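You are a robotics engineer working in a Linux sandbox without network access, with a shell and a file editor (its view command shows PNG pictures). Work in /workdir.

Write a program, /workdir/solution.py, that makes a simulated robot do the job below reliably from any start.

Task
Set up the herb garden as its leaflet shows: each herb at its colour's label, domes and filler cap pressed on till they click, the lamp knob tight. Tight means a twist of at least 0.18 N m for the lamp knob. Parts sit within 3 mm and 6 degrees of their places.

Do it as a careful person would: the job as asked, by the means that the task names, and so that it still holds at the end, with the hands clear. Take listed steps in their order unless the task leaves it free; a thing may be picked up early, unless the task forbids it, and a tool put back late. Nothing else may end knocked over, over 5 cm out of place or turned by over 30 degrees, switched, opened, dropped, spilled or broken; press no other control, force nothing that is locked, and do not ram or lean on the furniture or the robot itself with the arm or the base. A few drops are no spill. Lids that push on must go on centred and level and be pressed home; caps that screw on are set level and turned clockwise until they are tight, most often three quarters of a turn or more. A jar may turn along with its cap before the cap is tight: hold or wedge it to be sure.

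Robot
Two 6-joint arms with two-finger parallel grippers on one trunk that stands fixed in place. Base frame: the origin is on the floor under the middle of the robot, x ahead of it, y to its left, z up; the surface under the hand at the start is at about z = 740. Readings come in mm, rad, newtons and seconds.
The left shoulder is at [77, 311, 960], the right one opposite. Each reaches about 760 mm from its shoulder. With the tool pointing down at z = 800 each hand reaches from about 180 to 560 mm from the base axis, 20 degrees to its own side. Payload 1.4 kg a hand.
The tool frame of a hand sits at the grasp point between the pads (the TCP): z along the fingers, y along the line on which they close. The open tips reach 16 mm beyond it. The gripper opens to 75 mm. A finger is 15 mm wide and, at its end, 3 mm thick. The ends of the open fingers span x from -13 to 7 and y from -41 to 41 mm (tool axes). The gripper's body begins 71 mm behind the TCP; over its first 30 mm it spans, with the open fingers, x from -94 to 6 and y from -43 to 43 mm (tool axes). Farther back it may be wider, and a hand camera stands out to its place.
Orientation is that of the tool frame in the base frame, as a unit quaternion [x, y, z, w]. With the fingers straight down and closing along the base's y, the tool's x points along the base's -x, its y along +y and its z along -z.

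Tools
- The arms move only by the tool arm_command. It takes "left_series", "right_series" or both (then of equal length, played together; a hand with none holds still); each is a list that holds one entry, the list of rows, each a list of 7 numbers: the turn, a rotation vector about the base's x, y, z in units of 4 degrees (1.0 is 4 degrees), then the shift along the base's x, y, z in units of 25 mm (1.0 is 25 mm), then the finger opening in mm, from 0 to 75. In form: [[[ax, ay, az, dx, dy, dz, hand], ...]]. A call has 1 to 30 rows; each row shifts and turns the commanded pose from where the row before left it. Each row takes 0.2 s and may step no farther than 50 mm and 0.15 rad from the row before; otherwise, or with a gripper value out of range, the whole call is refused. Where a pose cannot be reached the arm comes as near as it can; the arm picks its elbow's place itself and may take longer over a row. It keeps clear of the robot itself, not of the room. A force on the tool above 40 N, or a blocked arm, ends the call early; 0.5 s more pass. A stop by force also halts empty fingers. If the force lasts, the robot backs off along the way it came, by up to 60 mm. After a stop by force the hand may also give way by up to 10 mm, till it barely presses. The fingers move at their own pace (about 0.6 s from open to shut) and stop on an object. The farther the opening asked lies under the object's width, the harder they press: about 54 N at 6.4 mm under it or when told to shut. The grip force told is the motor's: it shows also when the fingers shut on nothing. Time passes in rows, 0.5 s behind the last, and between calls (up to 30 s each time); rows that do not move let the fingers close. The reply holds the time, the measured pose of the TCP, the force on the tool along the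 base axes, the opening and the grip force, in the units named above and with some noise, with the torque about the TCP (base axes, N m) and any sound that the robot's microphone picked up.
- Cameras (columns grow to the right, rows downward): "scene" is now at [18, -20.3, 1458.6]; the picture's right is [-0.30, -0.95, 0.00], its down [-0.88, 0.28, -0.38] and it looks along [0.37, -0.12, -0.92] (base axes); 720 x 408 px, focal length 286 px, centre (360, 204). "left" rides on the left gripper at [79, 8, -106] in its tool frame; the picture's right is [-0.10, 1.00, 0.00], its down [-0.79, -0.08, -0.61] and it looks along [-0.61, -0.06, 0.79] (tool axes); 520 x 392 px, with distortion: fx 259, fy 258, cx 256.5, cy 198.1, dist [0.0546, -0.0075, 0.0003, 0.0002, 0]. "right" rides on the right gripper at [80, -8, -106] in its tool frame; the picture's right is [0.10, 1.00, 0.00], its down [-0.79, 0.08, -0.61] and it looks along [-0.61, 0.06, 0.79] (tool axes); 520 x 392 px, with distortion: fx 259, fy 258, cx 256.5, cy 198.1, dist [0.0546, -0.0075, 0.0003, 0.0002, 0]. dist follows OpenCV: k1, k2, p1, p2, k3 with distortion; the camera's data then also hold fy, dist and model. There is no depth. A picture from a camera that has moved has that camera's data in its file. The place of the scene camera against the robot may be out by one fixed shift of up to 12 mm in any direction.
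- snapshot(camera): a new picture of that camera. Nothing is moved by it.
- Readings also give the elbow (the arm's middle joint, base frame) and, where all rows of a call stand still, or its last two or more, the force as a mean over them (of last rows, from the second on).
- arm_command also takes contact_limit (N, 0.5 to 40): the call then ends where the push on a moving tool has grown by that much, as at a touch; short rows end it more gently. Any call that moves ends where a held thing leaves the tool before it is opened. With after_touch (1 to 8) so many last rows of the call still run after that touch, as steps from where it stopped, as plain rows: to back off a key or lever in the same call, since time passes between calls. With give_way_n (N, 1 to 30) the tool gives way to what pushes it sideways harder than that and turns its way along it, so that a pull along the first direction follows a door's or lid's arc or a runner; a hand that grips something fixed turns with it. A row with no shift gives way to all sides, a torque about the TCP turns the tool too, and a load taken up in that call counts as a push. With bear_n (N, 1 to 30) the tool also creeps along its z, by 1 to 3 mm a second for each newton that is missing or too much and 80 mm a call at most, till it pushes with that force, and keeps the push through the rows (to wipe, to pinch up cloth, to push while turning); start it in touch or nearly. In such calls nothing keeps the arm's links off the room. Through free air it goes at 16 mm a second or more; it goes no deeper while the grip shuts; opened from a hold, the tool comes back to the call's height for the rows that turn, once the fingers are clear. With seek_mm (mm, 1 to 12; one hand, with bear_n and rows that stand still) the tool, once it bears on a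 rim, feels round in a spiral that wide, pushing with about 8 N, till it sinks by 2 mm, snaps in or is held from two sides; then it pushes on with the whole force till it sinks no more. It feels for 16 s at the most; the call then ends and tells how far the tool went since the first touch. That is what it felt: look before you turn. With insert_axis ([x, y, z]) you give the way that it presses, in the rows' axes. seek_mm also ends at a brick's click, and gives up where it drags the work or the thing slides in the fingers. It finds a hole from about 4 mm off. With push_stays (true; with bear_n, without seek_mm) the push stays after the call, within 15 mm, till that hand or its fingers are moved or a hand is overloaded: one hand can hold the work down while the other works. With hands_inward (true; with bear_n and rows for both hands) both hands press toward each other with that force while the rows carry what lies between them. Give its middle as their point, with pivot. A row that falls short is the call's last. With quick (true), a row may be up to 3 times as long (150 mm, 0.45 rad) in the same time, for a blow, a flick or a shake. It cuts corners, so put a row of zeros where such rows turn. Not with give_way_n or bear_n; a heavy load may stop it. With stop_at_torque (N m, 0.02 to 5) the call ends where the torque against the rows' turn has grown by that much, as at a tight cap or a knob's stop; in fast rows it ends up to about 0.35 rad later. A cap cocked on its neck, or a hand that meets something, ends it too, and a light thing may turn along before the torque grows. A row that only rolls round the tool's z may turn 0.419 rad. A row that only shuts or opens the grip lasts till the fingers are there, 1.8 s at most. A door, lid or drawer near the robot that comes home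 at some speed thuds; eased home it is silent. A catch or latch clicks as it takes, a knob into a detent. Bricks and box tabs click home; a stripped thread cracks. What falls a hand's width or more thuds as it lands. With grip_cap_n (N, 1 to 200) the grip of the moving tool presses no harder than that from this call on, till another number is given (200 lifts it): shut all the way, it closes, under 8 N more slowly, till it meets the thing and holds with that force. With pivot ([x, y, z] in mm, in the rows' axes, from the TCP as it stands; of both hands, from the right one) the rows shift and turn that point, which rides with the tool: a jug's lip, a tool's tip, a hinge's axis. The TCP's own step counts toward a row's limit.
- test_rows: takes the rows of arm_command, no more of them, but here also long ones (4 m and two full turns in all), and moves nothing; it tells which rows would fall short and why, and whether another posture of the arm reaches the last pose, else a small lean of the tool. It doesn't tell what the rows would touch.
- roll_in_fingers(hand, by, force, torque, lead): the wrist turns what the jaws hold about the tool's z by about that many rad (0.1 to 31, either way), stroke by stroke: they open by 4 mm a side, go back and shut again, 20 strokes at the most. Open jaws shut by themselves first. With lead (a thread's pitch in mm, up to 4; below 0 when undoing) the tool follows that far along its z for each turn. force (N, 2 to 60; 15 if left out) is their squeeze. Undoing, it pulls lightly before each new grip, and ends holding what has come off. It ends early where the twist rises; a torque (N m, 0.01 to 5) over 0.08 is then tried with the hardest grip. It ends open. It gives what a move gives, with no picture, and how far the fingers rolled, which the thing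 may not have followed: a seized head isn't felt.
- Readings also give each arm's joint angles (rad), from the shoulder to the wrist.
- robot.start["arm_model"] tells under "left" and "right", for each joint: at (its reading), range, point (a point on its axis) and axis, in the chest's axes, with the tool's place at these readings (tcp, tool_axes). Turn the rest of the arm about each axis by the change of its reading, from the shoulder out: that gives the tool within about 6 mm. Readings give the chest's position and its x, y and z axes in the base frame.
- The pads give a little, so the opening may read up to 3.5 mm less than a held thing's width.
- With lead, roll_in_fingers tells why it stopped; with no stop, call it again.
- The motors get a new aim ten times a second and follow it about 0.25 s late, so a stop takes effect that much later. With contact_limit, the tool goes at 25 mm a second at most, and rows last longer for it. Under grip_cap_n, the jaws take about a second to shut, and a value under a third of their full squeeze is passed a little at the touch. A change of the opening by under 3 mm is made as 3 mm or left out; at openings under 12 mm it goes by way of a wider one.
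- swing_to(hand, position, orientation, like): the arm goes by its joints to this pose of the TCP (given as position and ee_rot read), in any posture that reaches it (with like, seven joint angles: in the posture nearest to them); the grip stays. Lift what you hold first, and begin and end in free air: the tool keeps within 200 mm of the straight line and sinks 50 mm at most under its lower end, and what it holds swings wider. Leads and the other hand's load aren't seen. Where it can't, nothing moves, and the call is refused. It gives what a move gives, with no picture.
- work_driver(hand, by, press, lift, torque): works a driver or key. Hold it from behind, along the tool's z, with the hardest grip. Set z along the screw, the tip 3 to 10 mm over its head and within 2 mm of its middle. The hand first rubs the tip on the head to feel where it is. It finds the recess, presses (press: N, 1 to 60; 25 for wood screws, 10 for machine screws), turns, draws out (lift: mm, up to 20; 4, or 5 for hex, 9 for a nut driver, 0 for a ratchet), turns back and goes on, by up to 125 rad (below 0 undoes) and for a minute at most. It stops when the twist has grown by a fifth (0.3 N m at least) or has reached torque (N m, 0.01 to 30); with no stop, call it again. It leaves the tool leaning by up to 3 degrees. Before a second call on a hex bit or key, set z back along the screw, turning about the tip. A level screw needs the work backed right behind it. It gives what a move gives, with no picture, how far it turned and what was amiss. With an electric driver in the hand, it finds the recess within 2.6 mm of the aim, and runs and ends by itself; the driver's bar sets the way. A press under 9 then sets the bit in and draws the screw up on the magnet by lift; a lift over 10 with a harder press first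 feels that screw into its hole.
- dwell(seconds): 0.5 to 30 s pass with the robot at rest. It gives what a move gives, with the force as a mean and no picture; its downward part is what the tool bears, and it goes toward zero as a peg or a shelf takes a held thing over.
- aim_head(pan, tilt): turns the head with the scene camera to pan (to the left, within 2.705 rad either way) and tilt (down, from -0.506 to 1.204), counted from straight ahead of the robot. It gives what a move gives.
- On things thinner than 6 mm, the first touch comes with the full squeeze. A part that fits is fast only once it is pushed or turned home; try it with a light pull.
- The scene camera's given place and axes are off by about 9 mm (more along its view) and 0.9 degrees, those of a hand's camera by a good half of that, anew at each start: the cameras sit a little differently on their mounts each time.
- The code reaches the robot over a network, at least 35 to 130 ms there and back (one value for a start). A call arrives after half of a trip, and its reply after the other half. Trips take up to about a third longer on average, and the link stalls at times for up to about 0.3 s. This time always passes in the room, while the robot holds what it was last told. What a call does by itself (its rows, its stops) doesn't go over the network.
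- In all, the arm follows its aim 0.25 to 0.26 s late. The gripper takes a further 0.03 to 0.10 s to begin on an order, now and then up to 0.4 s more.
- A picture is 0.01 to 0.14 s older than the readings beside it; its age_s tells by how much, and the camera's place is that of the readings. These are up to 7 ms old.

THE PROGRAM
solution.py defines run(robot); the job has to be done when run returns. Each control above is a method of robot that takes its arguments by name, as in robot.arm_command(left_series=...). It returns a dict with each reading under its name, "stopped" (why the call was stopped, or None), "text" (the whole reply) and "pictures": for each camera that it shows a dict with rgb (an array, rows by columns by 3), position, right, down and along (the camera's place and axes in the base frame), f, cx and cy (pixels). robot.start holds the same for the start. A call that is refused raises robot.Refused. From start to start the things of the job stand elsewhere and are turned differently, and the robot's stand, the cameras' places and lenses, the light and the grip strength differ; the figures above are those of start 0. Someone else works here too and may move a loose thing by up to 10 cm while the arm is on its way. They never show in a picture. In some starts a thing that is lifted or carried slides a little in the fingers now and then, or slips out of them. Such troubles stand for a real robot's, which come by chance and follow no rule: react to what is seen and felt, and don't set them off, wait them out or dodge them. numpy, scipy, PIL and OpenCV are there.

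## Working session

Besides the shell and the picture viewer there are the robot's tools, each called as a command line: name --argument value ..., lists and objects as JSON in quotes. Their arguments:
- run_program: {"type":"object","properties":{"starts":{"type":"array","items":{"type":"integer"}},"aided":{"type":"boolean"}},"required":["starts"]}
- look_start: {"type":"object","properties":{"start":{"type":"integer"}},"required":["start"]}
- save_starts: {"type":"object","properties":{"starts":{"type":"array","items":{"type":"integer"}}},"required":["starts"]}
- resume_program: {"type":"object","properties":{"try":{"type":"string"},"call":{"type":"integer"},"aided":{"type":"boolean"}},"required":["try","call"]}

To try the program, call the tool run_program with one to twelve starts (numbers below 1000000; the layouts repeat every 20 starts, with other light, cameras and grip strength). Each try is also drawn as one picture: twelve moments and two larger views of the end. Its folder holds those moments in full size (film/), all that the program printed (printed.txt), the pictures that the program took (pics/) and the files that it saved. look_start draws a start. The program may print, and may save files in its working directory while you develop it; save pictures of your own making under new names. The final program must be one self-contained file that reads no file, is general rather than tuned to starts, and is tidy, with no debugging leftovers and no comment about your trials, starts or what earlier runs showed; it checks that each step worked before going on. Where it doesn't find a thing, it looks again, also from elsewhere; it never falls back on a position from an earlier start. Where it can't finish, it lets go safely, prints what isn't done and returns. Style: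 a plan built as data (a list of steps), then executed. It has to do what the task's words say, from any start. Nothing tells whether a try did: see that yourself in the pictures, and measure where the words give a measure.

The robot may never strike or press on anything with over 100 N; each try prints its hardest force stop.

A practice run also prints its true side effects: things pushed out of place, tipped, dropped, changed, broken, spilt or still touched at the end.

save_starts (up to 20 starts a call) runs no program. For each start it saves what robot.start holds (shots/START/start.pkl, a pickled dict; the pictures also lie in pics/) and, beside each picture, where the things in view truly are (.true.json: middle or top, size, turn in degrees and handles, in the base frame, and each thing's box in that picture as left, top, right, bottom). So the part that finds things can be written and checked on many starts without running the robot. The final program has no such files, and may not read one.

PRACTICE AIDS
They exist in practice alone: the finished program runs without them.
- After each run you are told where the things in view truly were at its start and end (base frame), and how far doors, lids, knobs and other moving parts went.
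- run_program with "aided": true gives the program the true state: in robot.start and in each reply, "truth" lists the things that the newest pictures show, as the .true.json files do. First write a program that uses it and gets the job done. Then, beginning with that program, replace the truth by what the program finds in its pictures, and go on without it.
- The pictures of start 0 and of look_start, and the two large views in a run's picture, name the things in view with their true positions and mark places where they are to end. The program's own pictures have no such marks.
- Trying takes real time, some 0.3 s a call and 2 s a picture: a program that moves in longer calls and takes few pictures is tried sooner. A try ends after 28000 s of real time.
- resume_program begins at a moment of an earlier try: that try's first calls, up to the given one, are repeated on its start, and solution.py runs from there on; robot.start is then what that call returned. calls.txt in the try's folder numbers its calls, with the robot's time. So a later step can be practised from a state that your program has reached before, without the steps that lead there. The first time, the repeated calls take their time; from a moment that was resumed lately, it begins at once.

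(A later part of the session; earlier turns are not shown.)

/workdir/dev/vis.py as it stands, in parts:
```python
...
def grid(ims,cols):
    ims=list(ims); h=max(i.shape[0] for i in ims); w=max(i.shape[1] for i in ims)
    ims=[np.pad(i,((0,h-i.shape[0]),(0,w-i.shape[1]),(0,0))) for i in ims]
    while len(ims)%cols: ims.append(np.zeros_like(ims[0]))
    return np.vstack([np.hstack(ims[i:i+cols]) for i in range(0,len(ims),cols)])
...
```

View /workdir/pics/m040_domes.png

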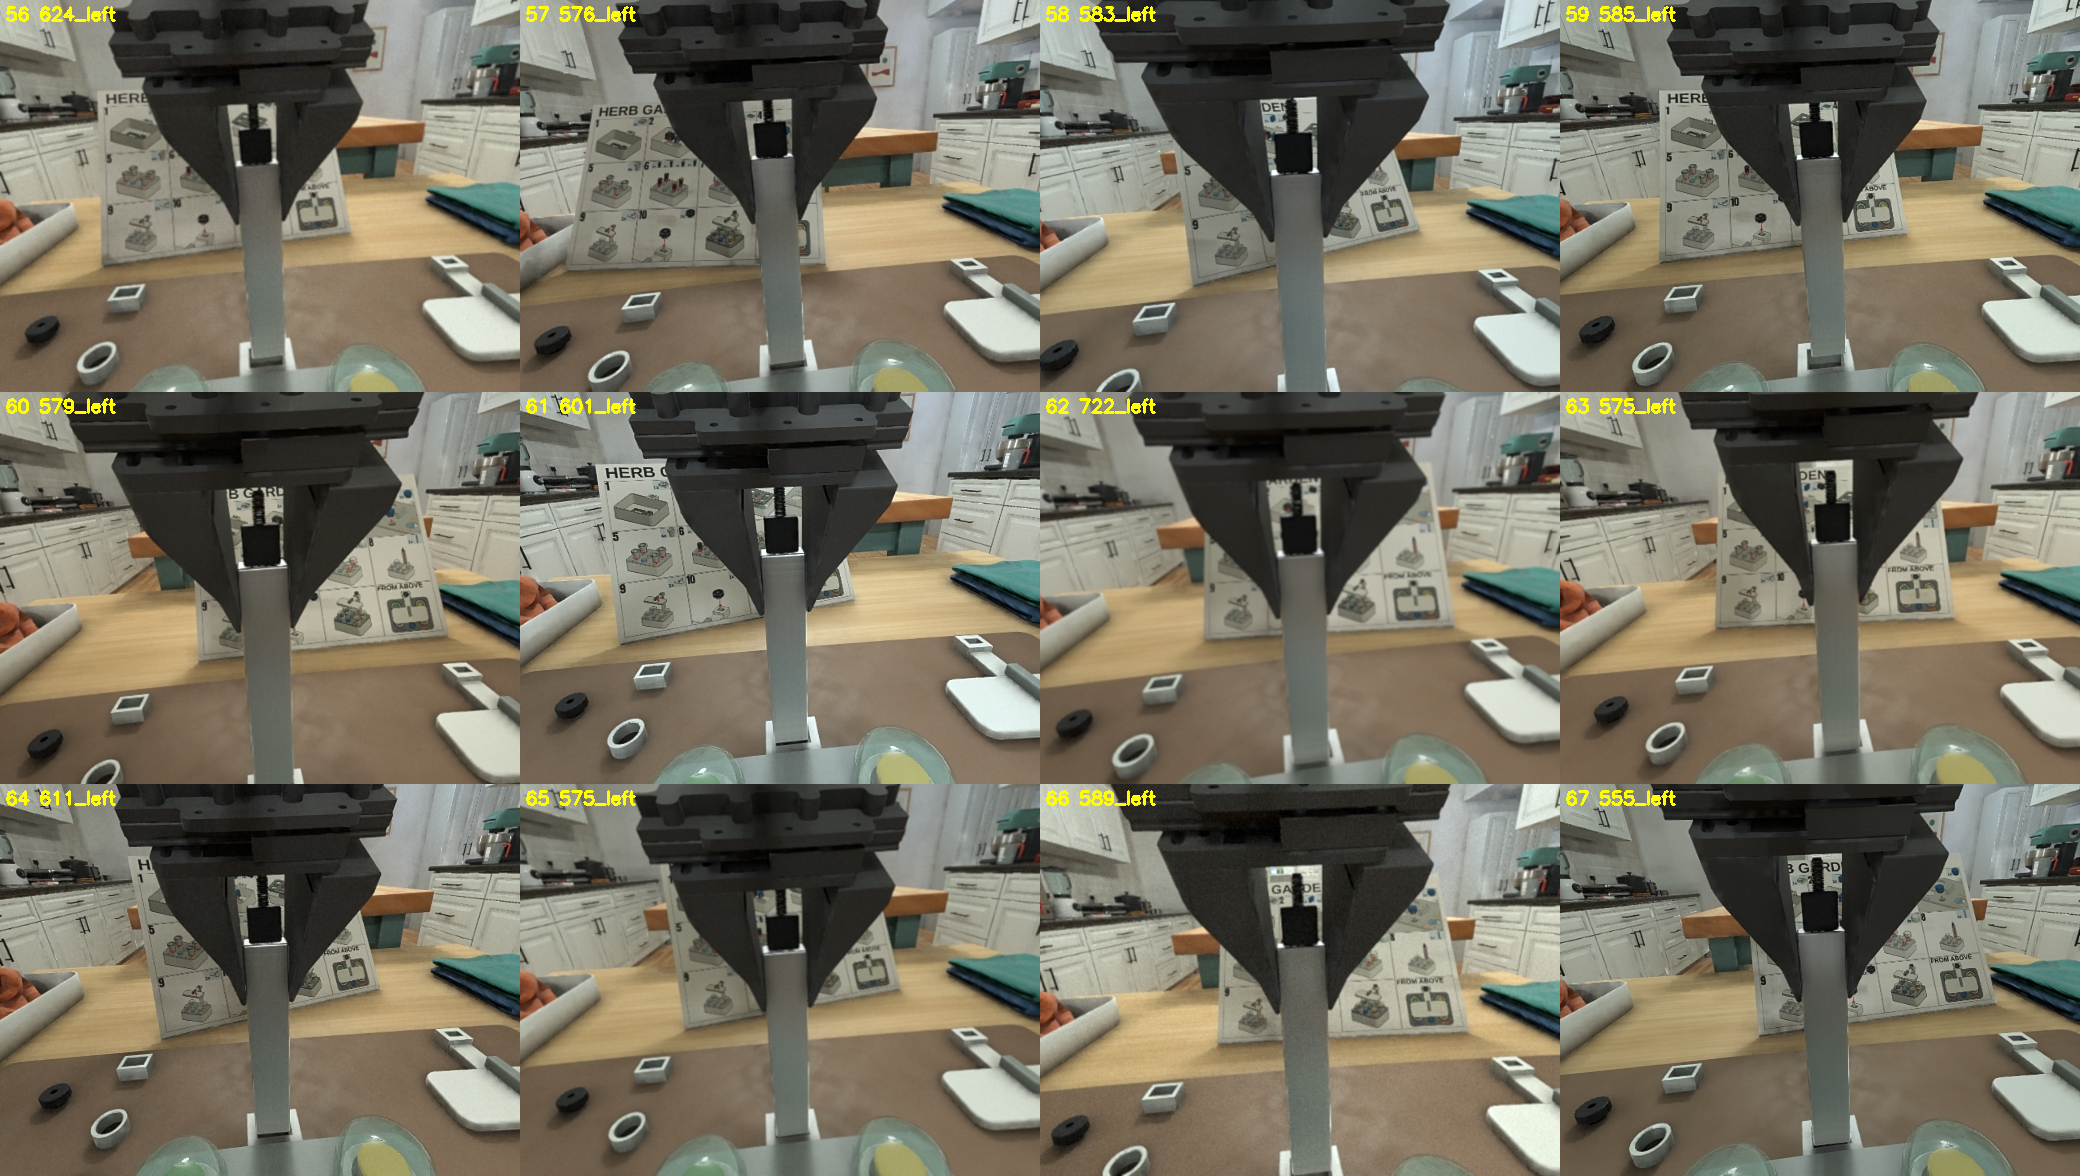

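View /workdir/pics/m040_knob.png

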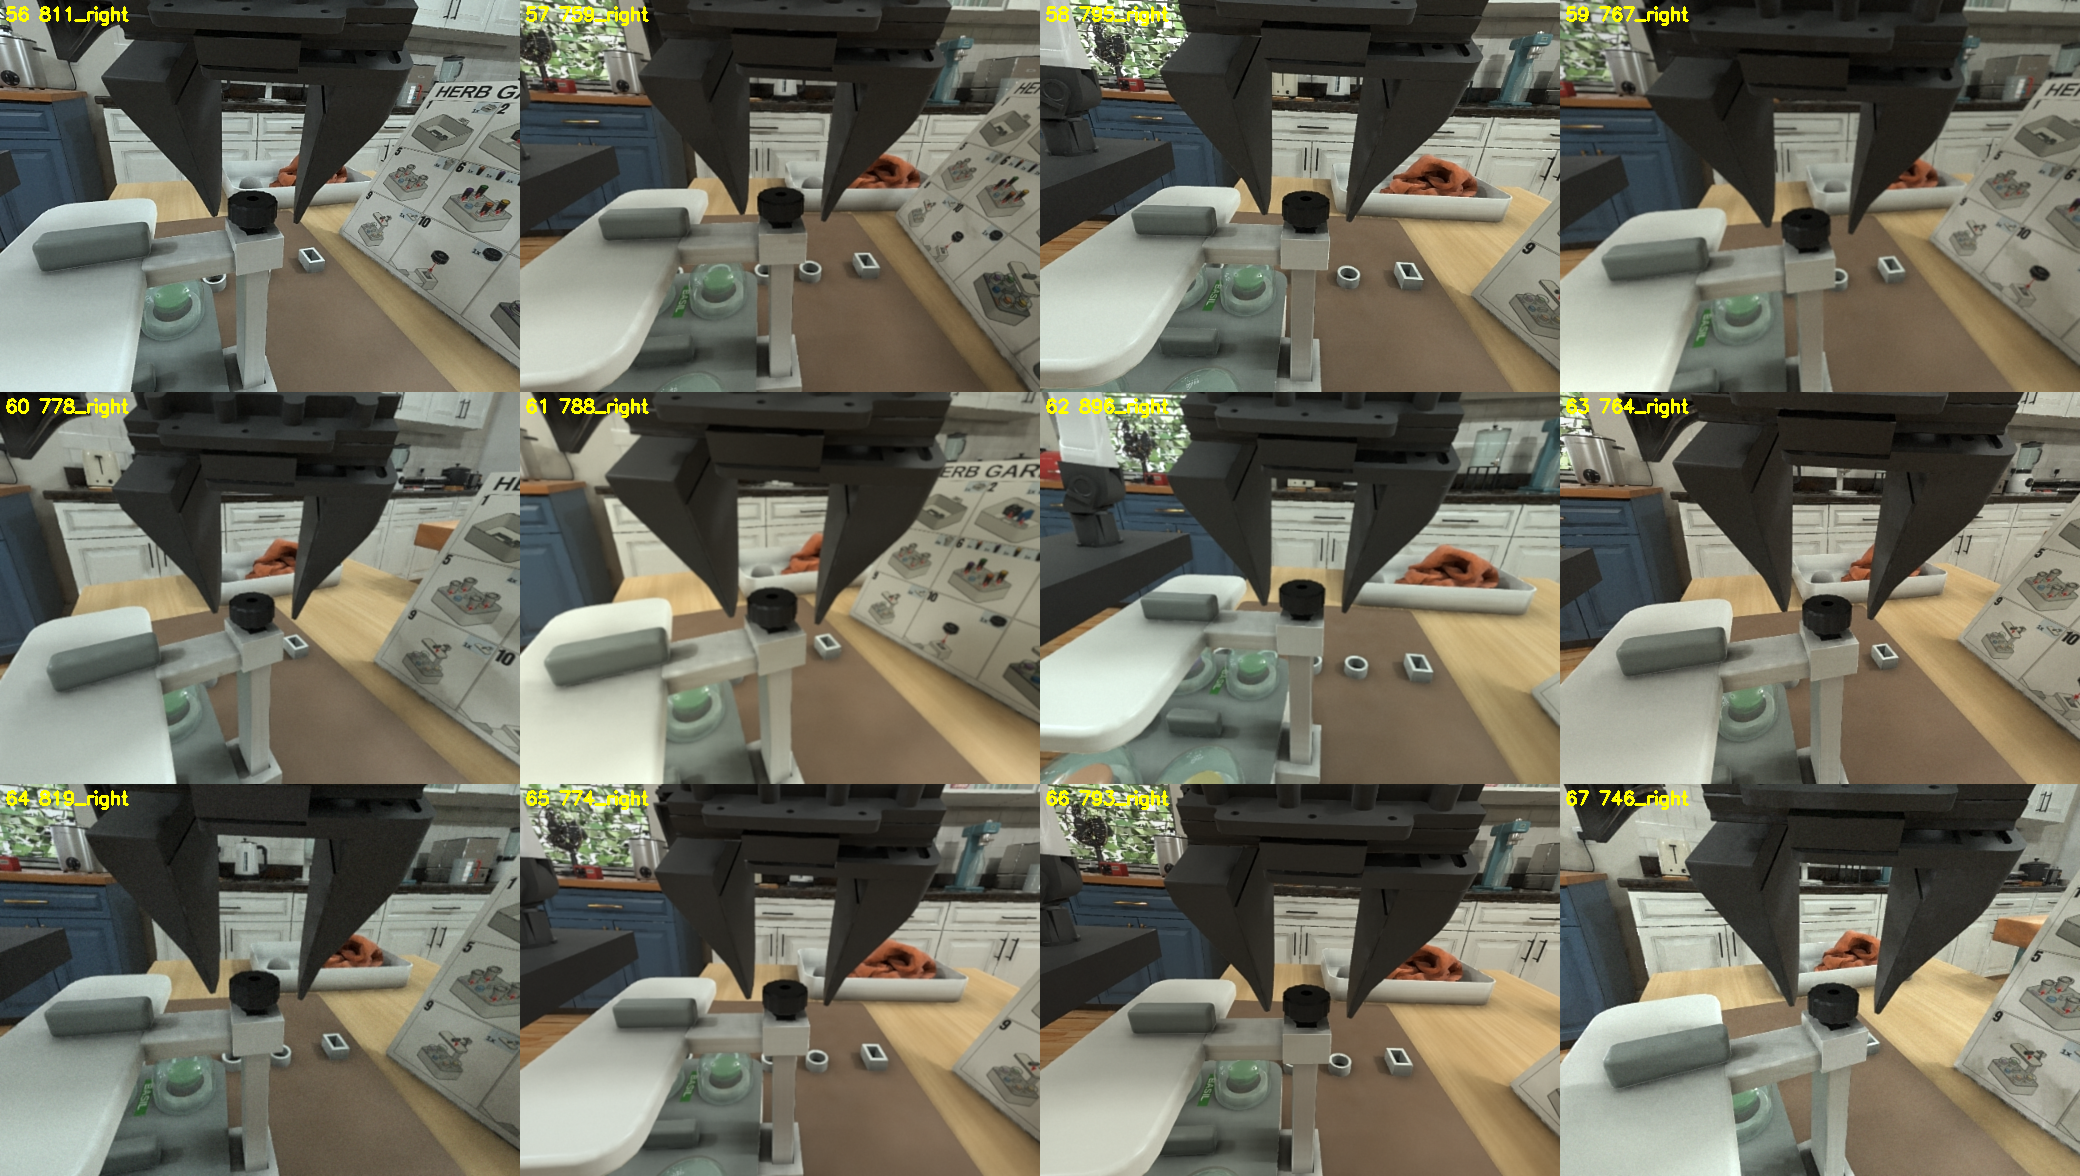

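View /workdir/pics/m040_end.png

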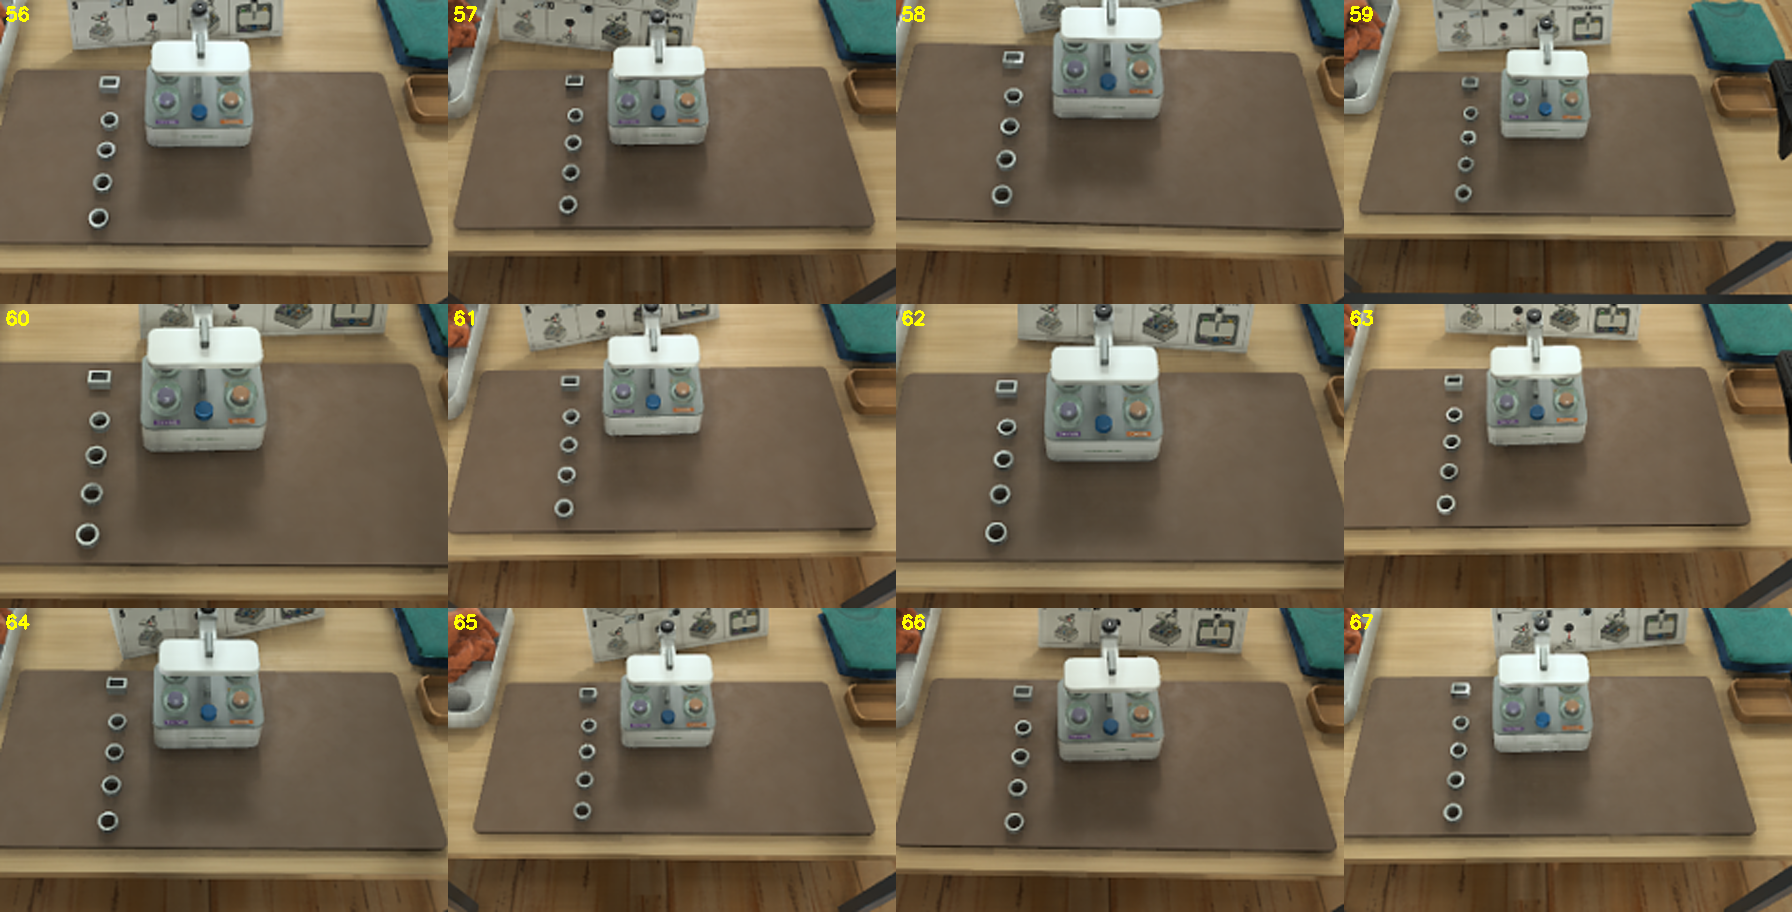

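```bash
cd /workdir/dev; python - <<'EOF'
import glob,json,cv2,numpy as np
from vis import grid
num=lambda f:int(f.split('/')[-1].split('_')[0])
def load(s):
    d='/workdir/runs/040_start%d'%s
    fs=sorted(glob.glob(d+'/pics/*_right.json')+glob.glob(d+'/pics/*_left.json'),key=num)
    return fs,np.array([json.load(open(f))['position'] for f in fs])
def im(s,f):
    a=cv2.imread(f[:-5]+'.png')[::-1,::-1].copy(); cv2.putText(a,'%d %s'%(s,f.split('/')[-1][:-5]),(5,20),0,0.6,(0,255,255),2); return a
ims=[]
for s,n in ((58,583),(60,579),(66,589)):
    fs,P=load(s); k=[i for i,f in enumerate(fs) if num(f)==n][0]
    ims+=[im(s,fs[k+4]),im(s,fs[k-12]),im(s,fs[k-15])]
cv2.imwrite('/workdir/pics/m040_back.png',grid(ims,3))
for s,a in ((56,640),(62,430)):
    fs,P=load(s)
    print(s,' '.join('%d%s(%d,%d,%d)'%(num(f),f.split('_')[-1][0],*p) for f,p in zip(fs,P) if a<num(f)<a+(90 if s==56 else 280) and (s==56 or num(f)%3==0)))
EOF
```

```text
56 642r(451,-284,872) 644r(450,-285,871) 647r(308,-42,1071) 650r(313,-40,1038) 652r(312,-40,1040) 654r(312,-41,1031) 656r(312,-42,1018) 660r(312,-44,1046) 664l(457,186,856) 666l(457,186,856) 669l(448,177,984) 671l(415,288,942) 673l(372,238,848) 676l(372,238,827) 679l(371,239,827) 681l(371,239,827) 684l(354,-7,1028) 687l(355,-8,1012) 689l(355,-9,1005) 691l(355,-9,998) 696l(355,-9,1020) 699r(503,-153,1028) 702r(502,-158,1001) 704r(503,-158,998) 709r(503,-155,997) 714r(502,-156,998) 719r(363,22,992) 721r(502,-156,995) 726r(504,-157,995)
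62 468r(335,-9,941) 510r(336,-11,948) 516r(335,-13,947) 534r(338,-14,941) 540r(333,-10,946) 546r(340,-11,947) 549r(342,-10,947) 555r(342,-11,945) 573r(331,-12,939) 576r(305,-220,894) 585r(295,-221,906) 597r(295,-228,868) 600r(332,-10,976) 603r(333,-12,946) 606r(334,-12,947) 609r(333,-11,947) 615r(333,-12,958) 621r(343,-14,966) 636r(262,-301,870) 639r(276,-116,975) 654r(286,-112,970) 666r(343,-301,907) 669r(343,-304,871) 675r(285,-35,981) 678r(285,-36,945) 681r(287,-37,945) 684r(286,-35,947) 699r(295,-31,969)
```

View /workdir/pics/m040_back.png

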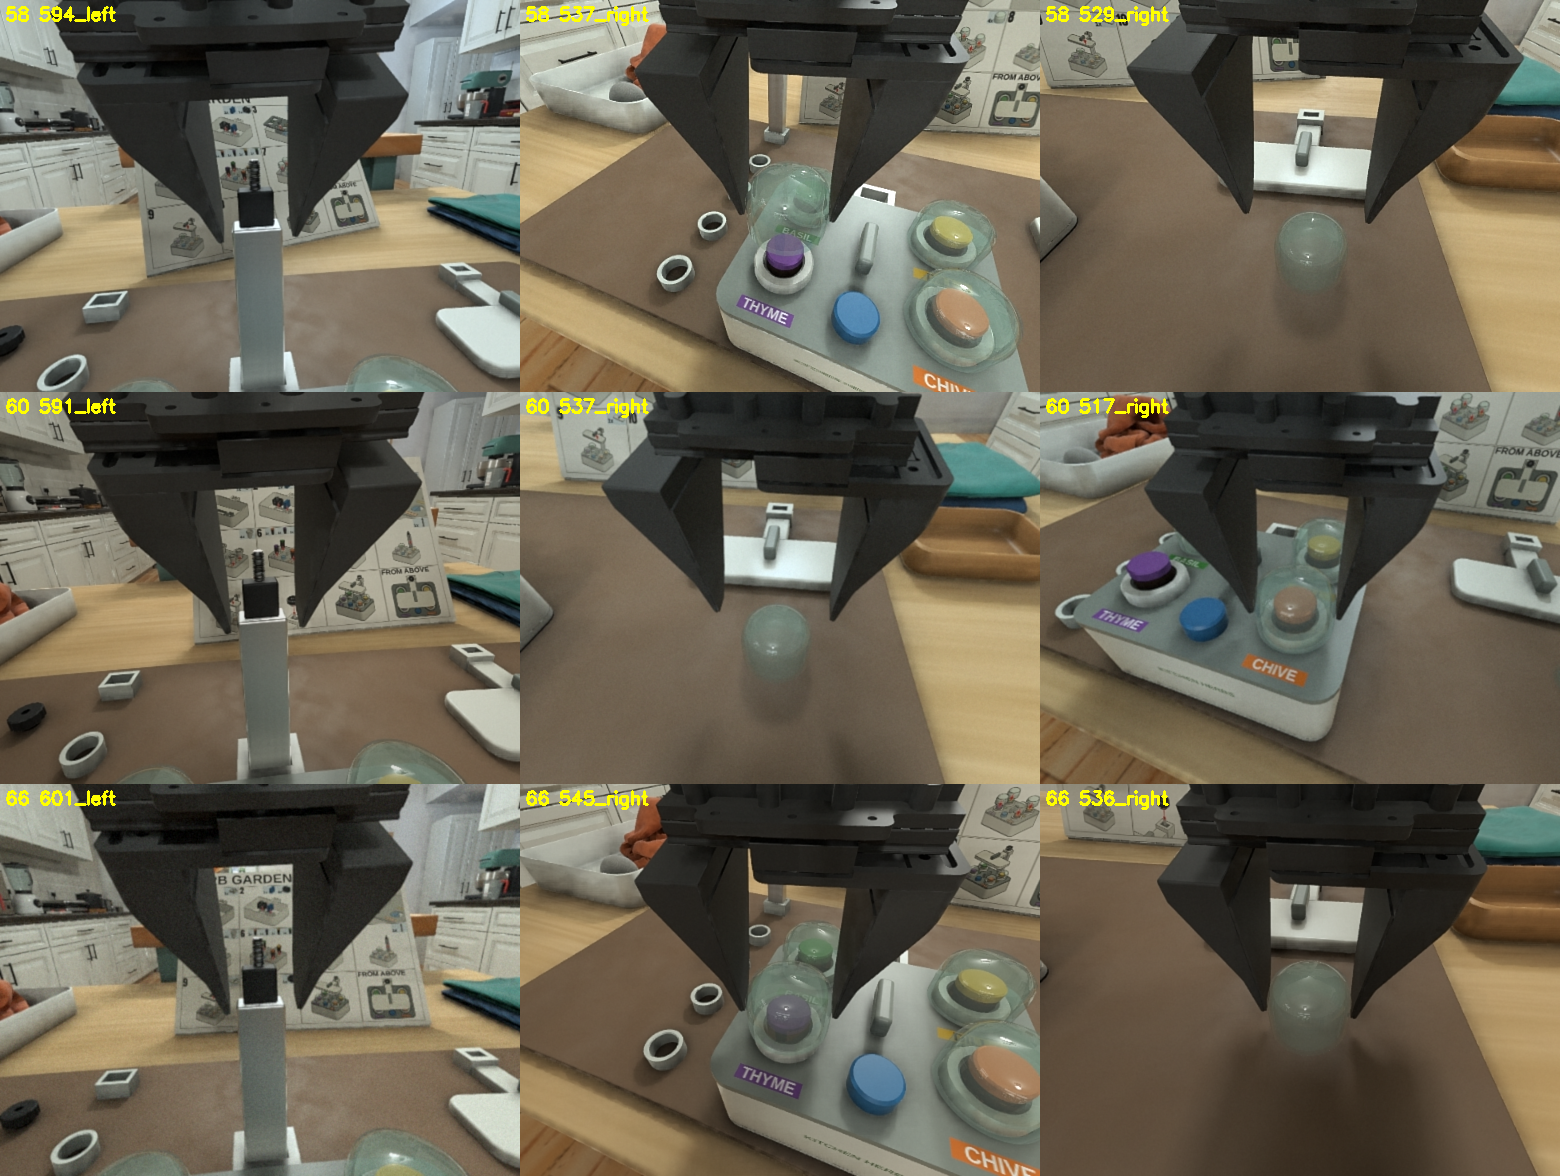

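```bash
cd /workdir/dev; python - <<'EOF'
import glob,json,cv2,numpy as np
from vis import grid
num=lambda f:int(f.split('/')[-1].split('_')[0])
def load(s):
    d='/workdir/runs/040_start%d'%s
    fs=sorted(glob.glob(d+'/pics/*_right.json')+glob.glob(d+'/pics/*_left.json'),key=num)
    return fs,np.array([json.load(open(f))['position'] for f in fs])
def im(s,f):
    a=cv2.imread(f[:-5]+'.png')[::-1,::-1].copy(); cv2.putText(a,'%d %s'%(s,f.split('/')[-1][:-5]),(5,20),0,0.6,(0,255,255),2); return a
ims=[]
for s,ns in ((56,(664,669,671,673)),(62,(468,510,546,576)),(62,(585,603,609,621))):
    fs,P=load(s)
    ims+=[im(s,min(fs,key=lambda f:abs(num(f)-n))) for n in ns]
cv2.imwrite('/workdir/pics/m040_tr.png',grid(ims,4))
EOF
grep -n -i 'left the tool\|thud\|slip' ../runs/040_start{56,58,61}/calls.txt | head; awk '{print $4}' ../runs/040_start56/calls.txt | sort | uniq -c
```

```text
      1 aim_head
    526 arm_command
    250 snapshot
```

View /workdir/pics/m040_tr.png

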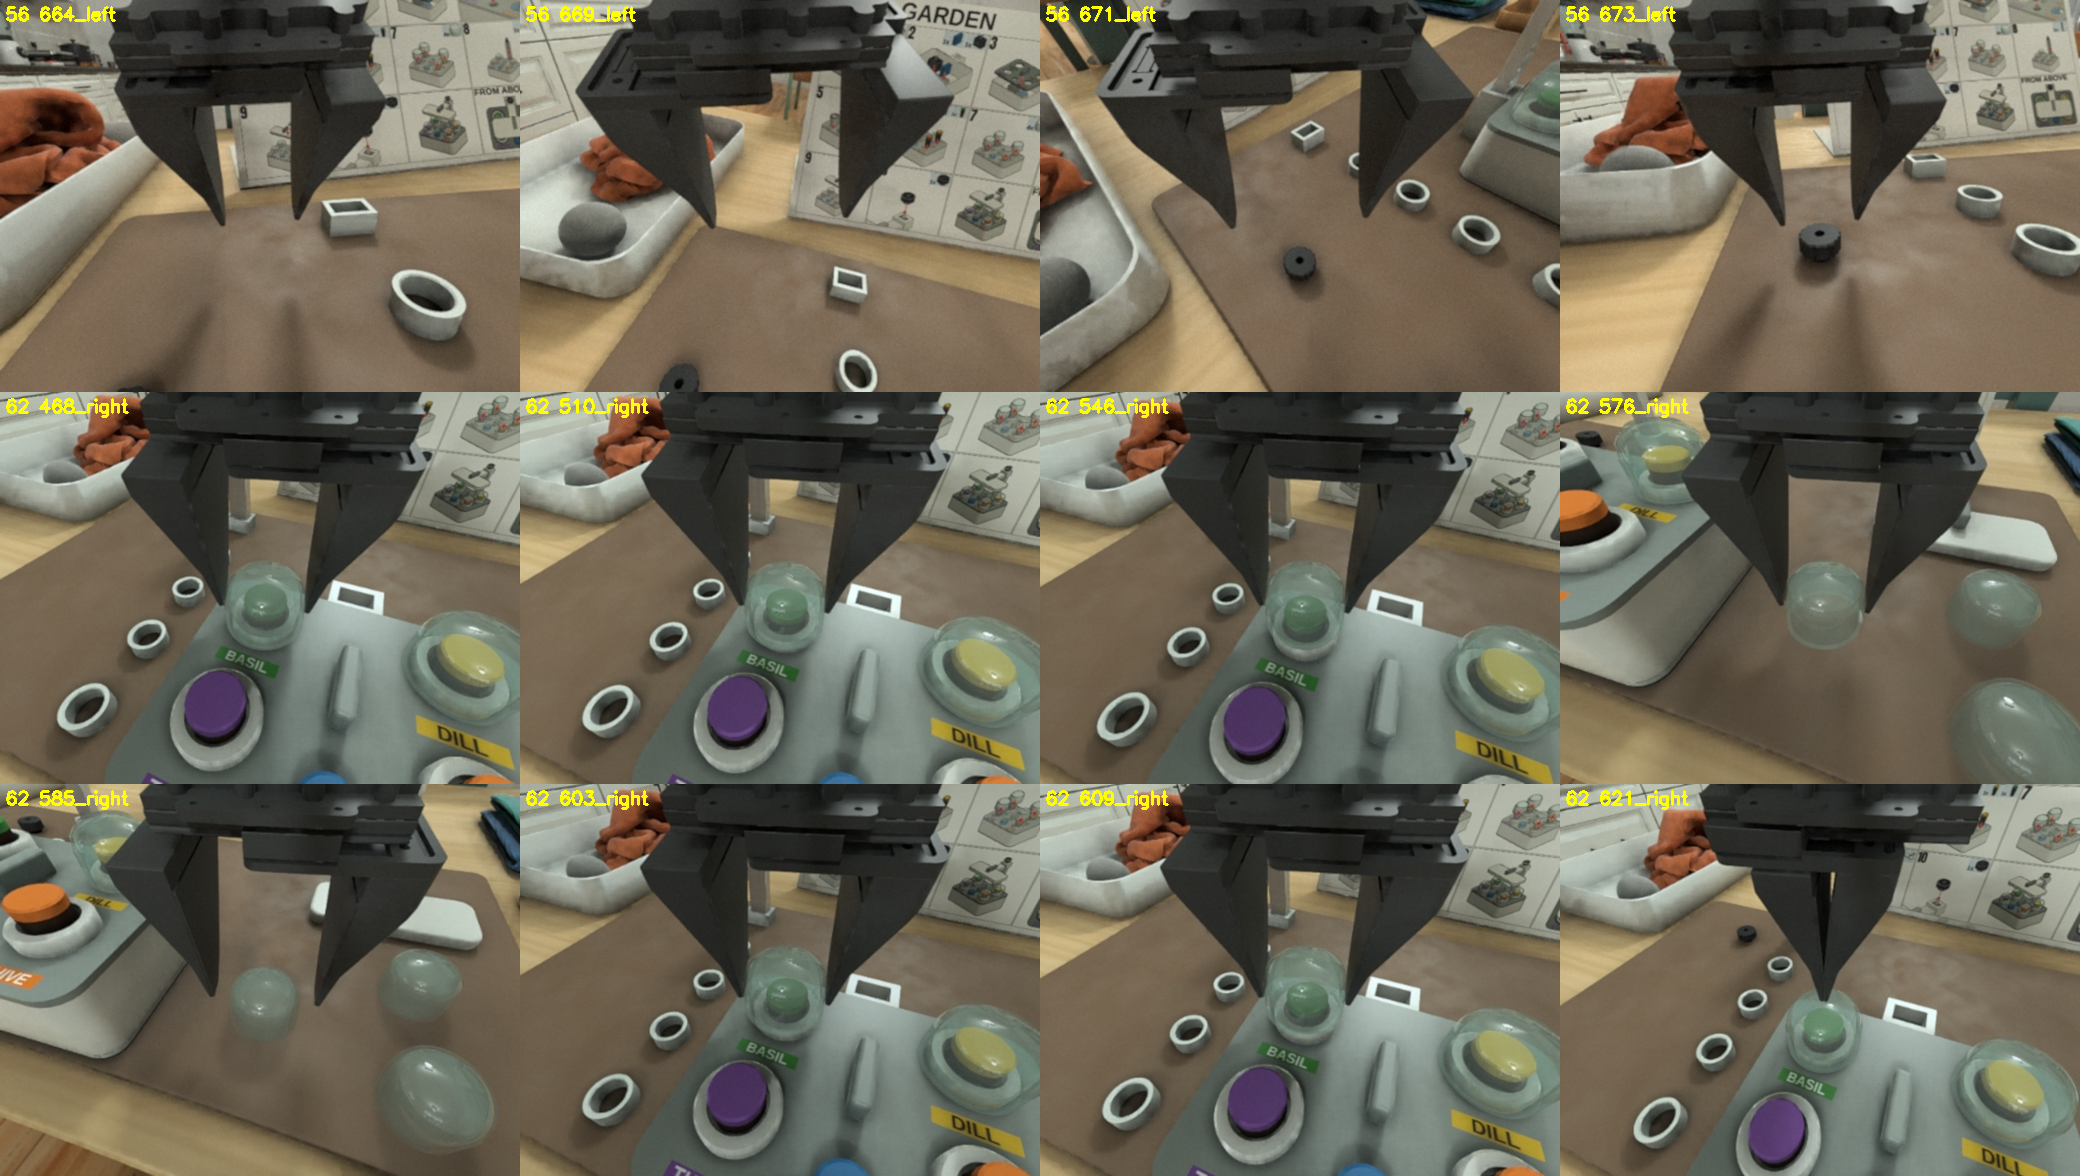

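```bash
cd /workdir/dev; python - <<'EOF'
import glob,json,cv2,numpy as np
from vis import grid
num=lambda f:int(f.split('/')[-1].split('_')[0])
ims=[]
for s in range(56,68):
    d='/workdir/runs/040_start%d'%s
    fs=sorted(glob.glob(d+'/pics/*_right.json')+glob.glob(d+'/pics/*_left.json'),key=num)
    k=[i for i,f in enumerate(fs) if i>20 and 'right' in f and 'left' in fs[i-1]][0]
    f=fs[k-1]
    a=cv2.imread(f[:-5]+'.png')[::-1,::-1].copy(); cv2.putText(a,'%d %s'%(s,f.split('/')[-1][:-5]),(5,20),0,0.6,(0,255,255),2); ims.append(a)
cv2.imwrite('/workdir/pics/m040_pump.png',grid(ims,4))
EOF
cd ..; md5sum solution.py runs/040_start67/solution.py
```

```text
961e10db2fa2384f6030562ff88a5279  solution.py
961e10db2fa2384f6030562ff88a5279  runs/040_start67/solution.py
```

View /workdir/pics/m040_pump.png

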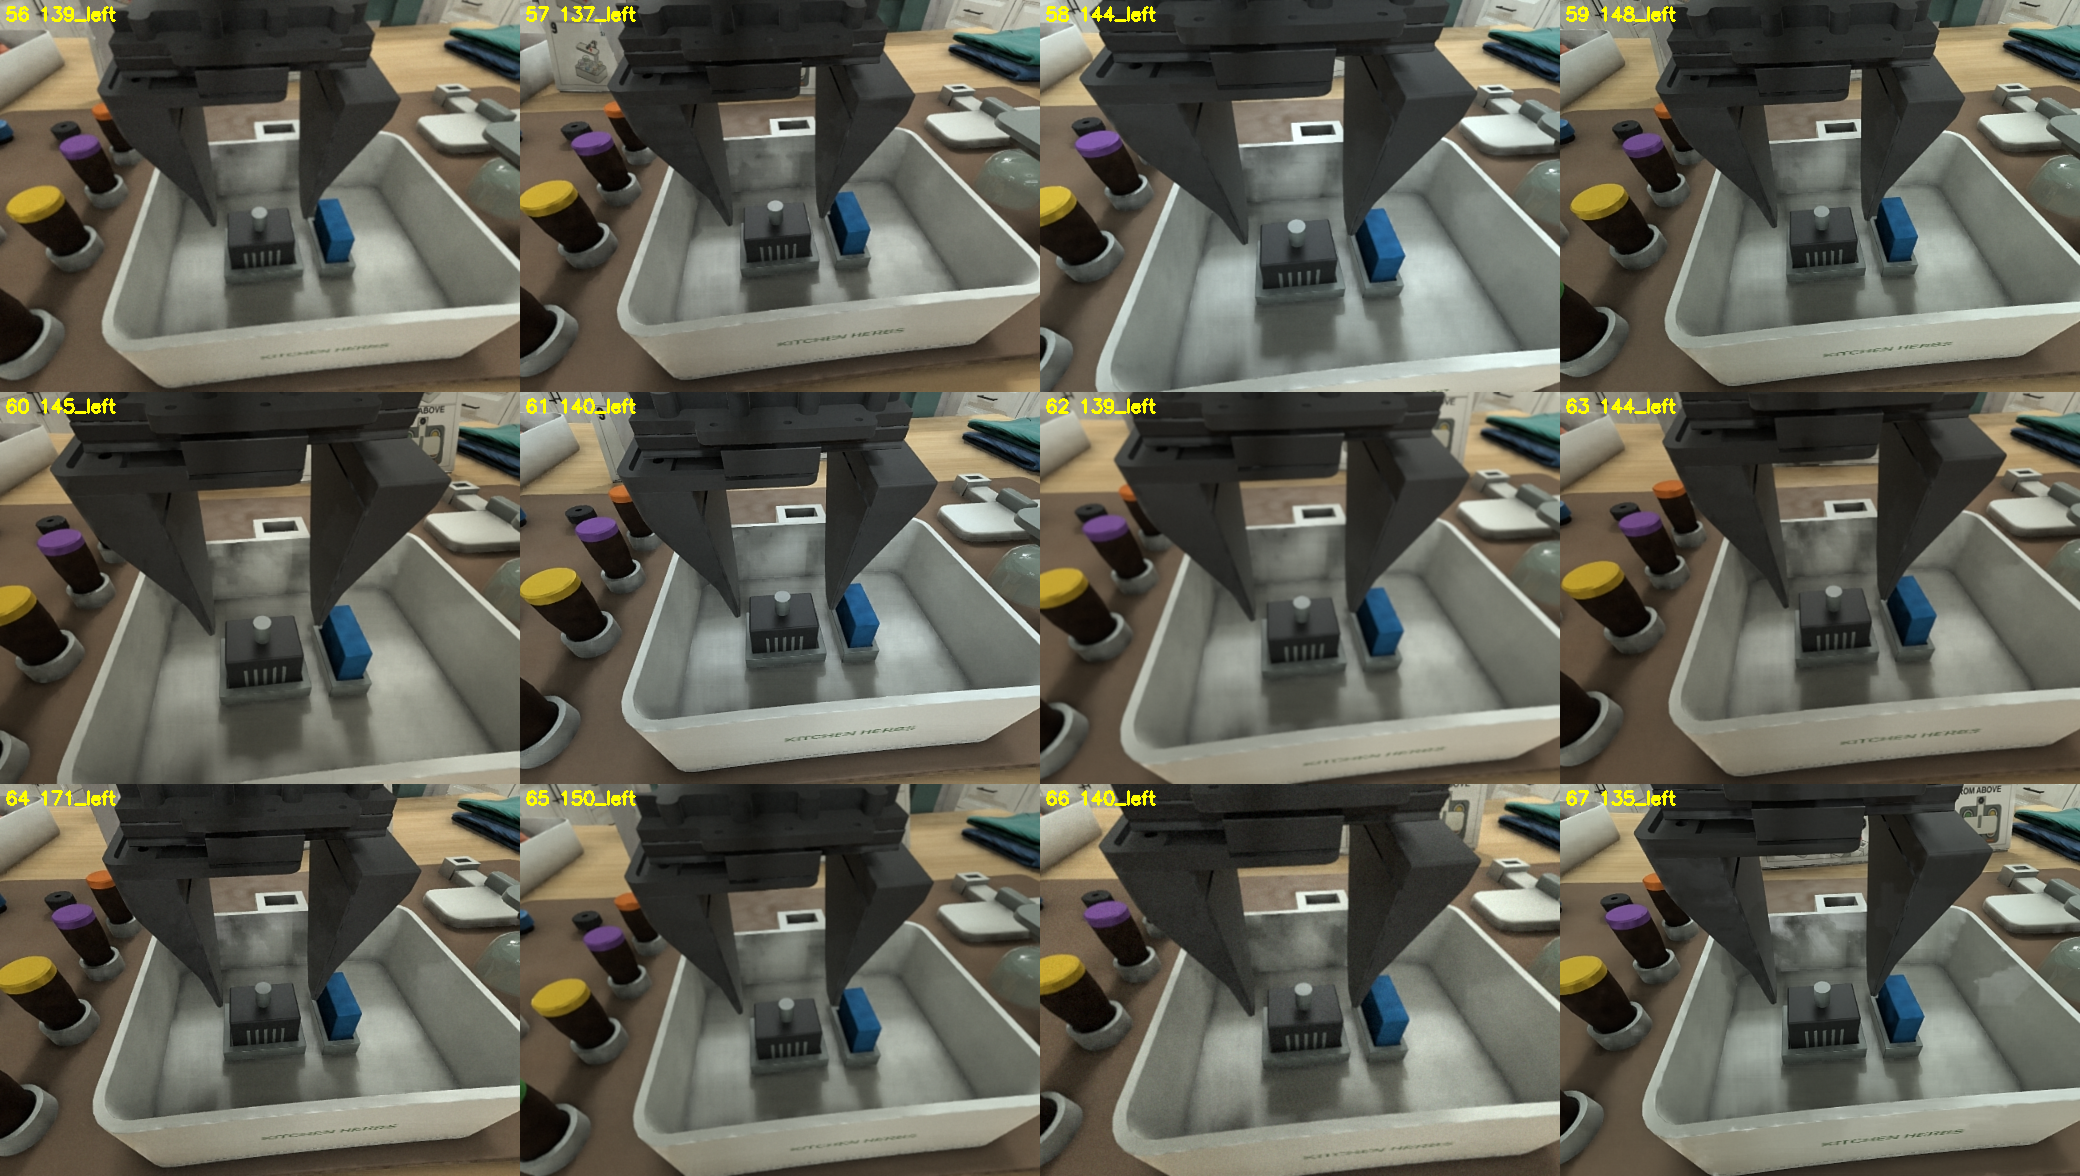

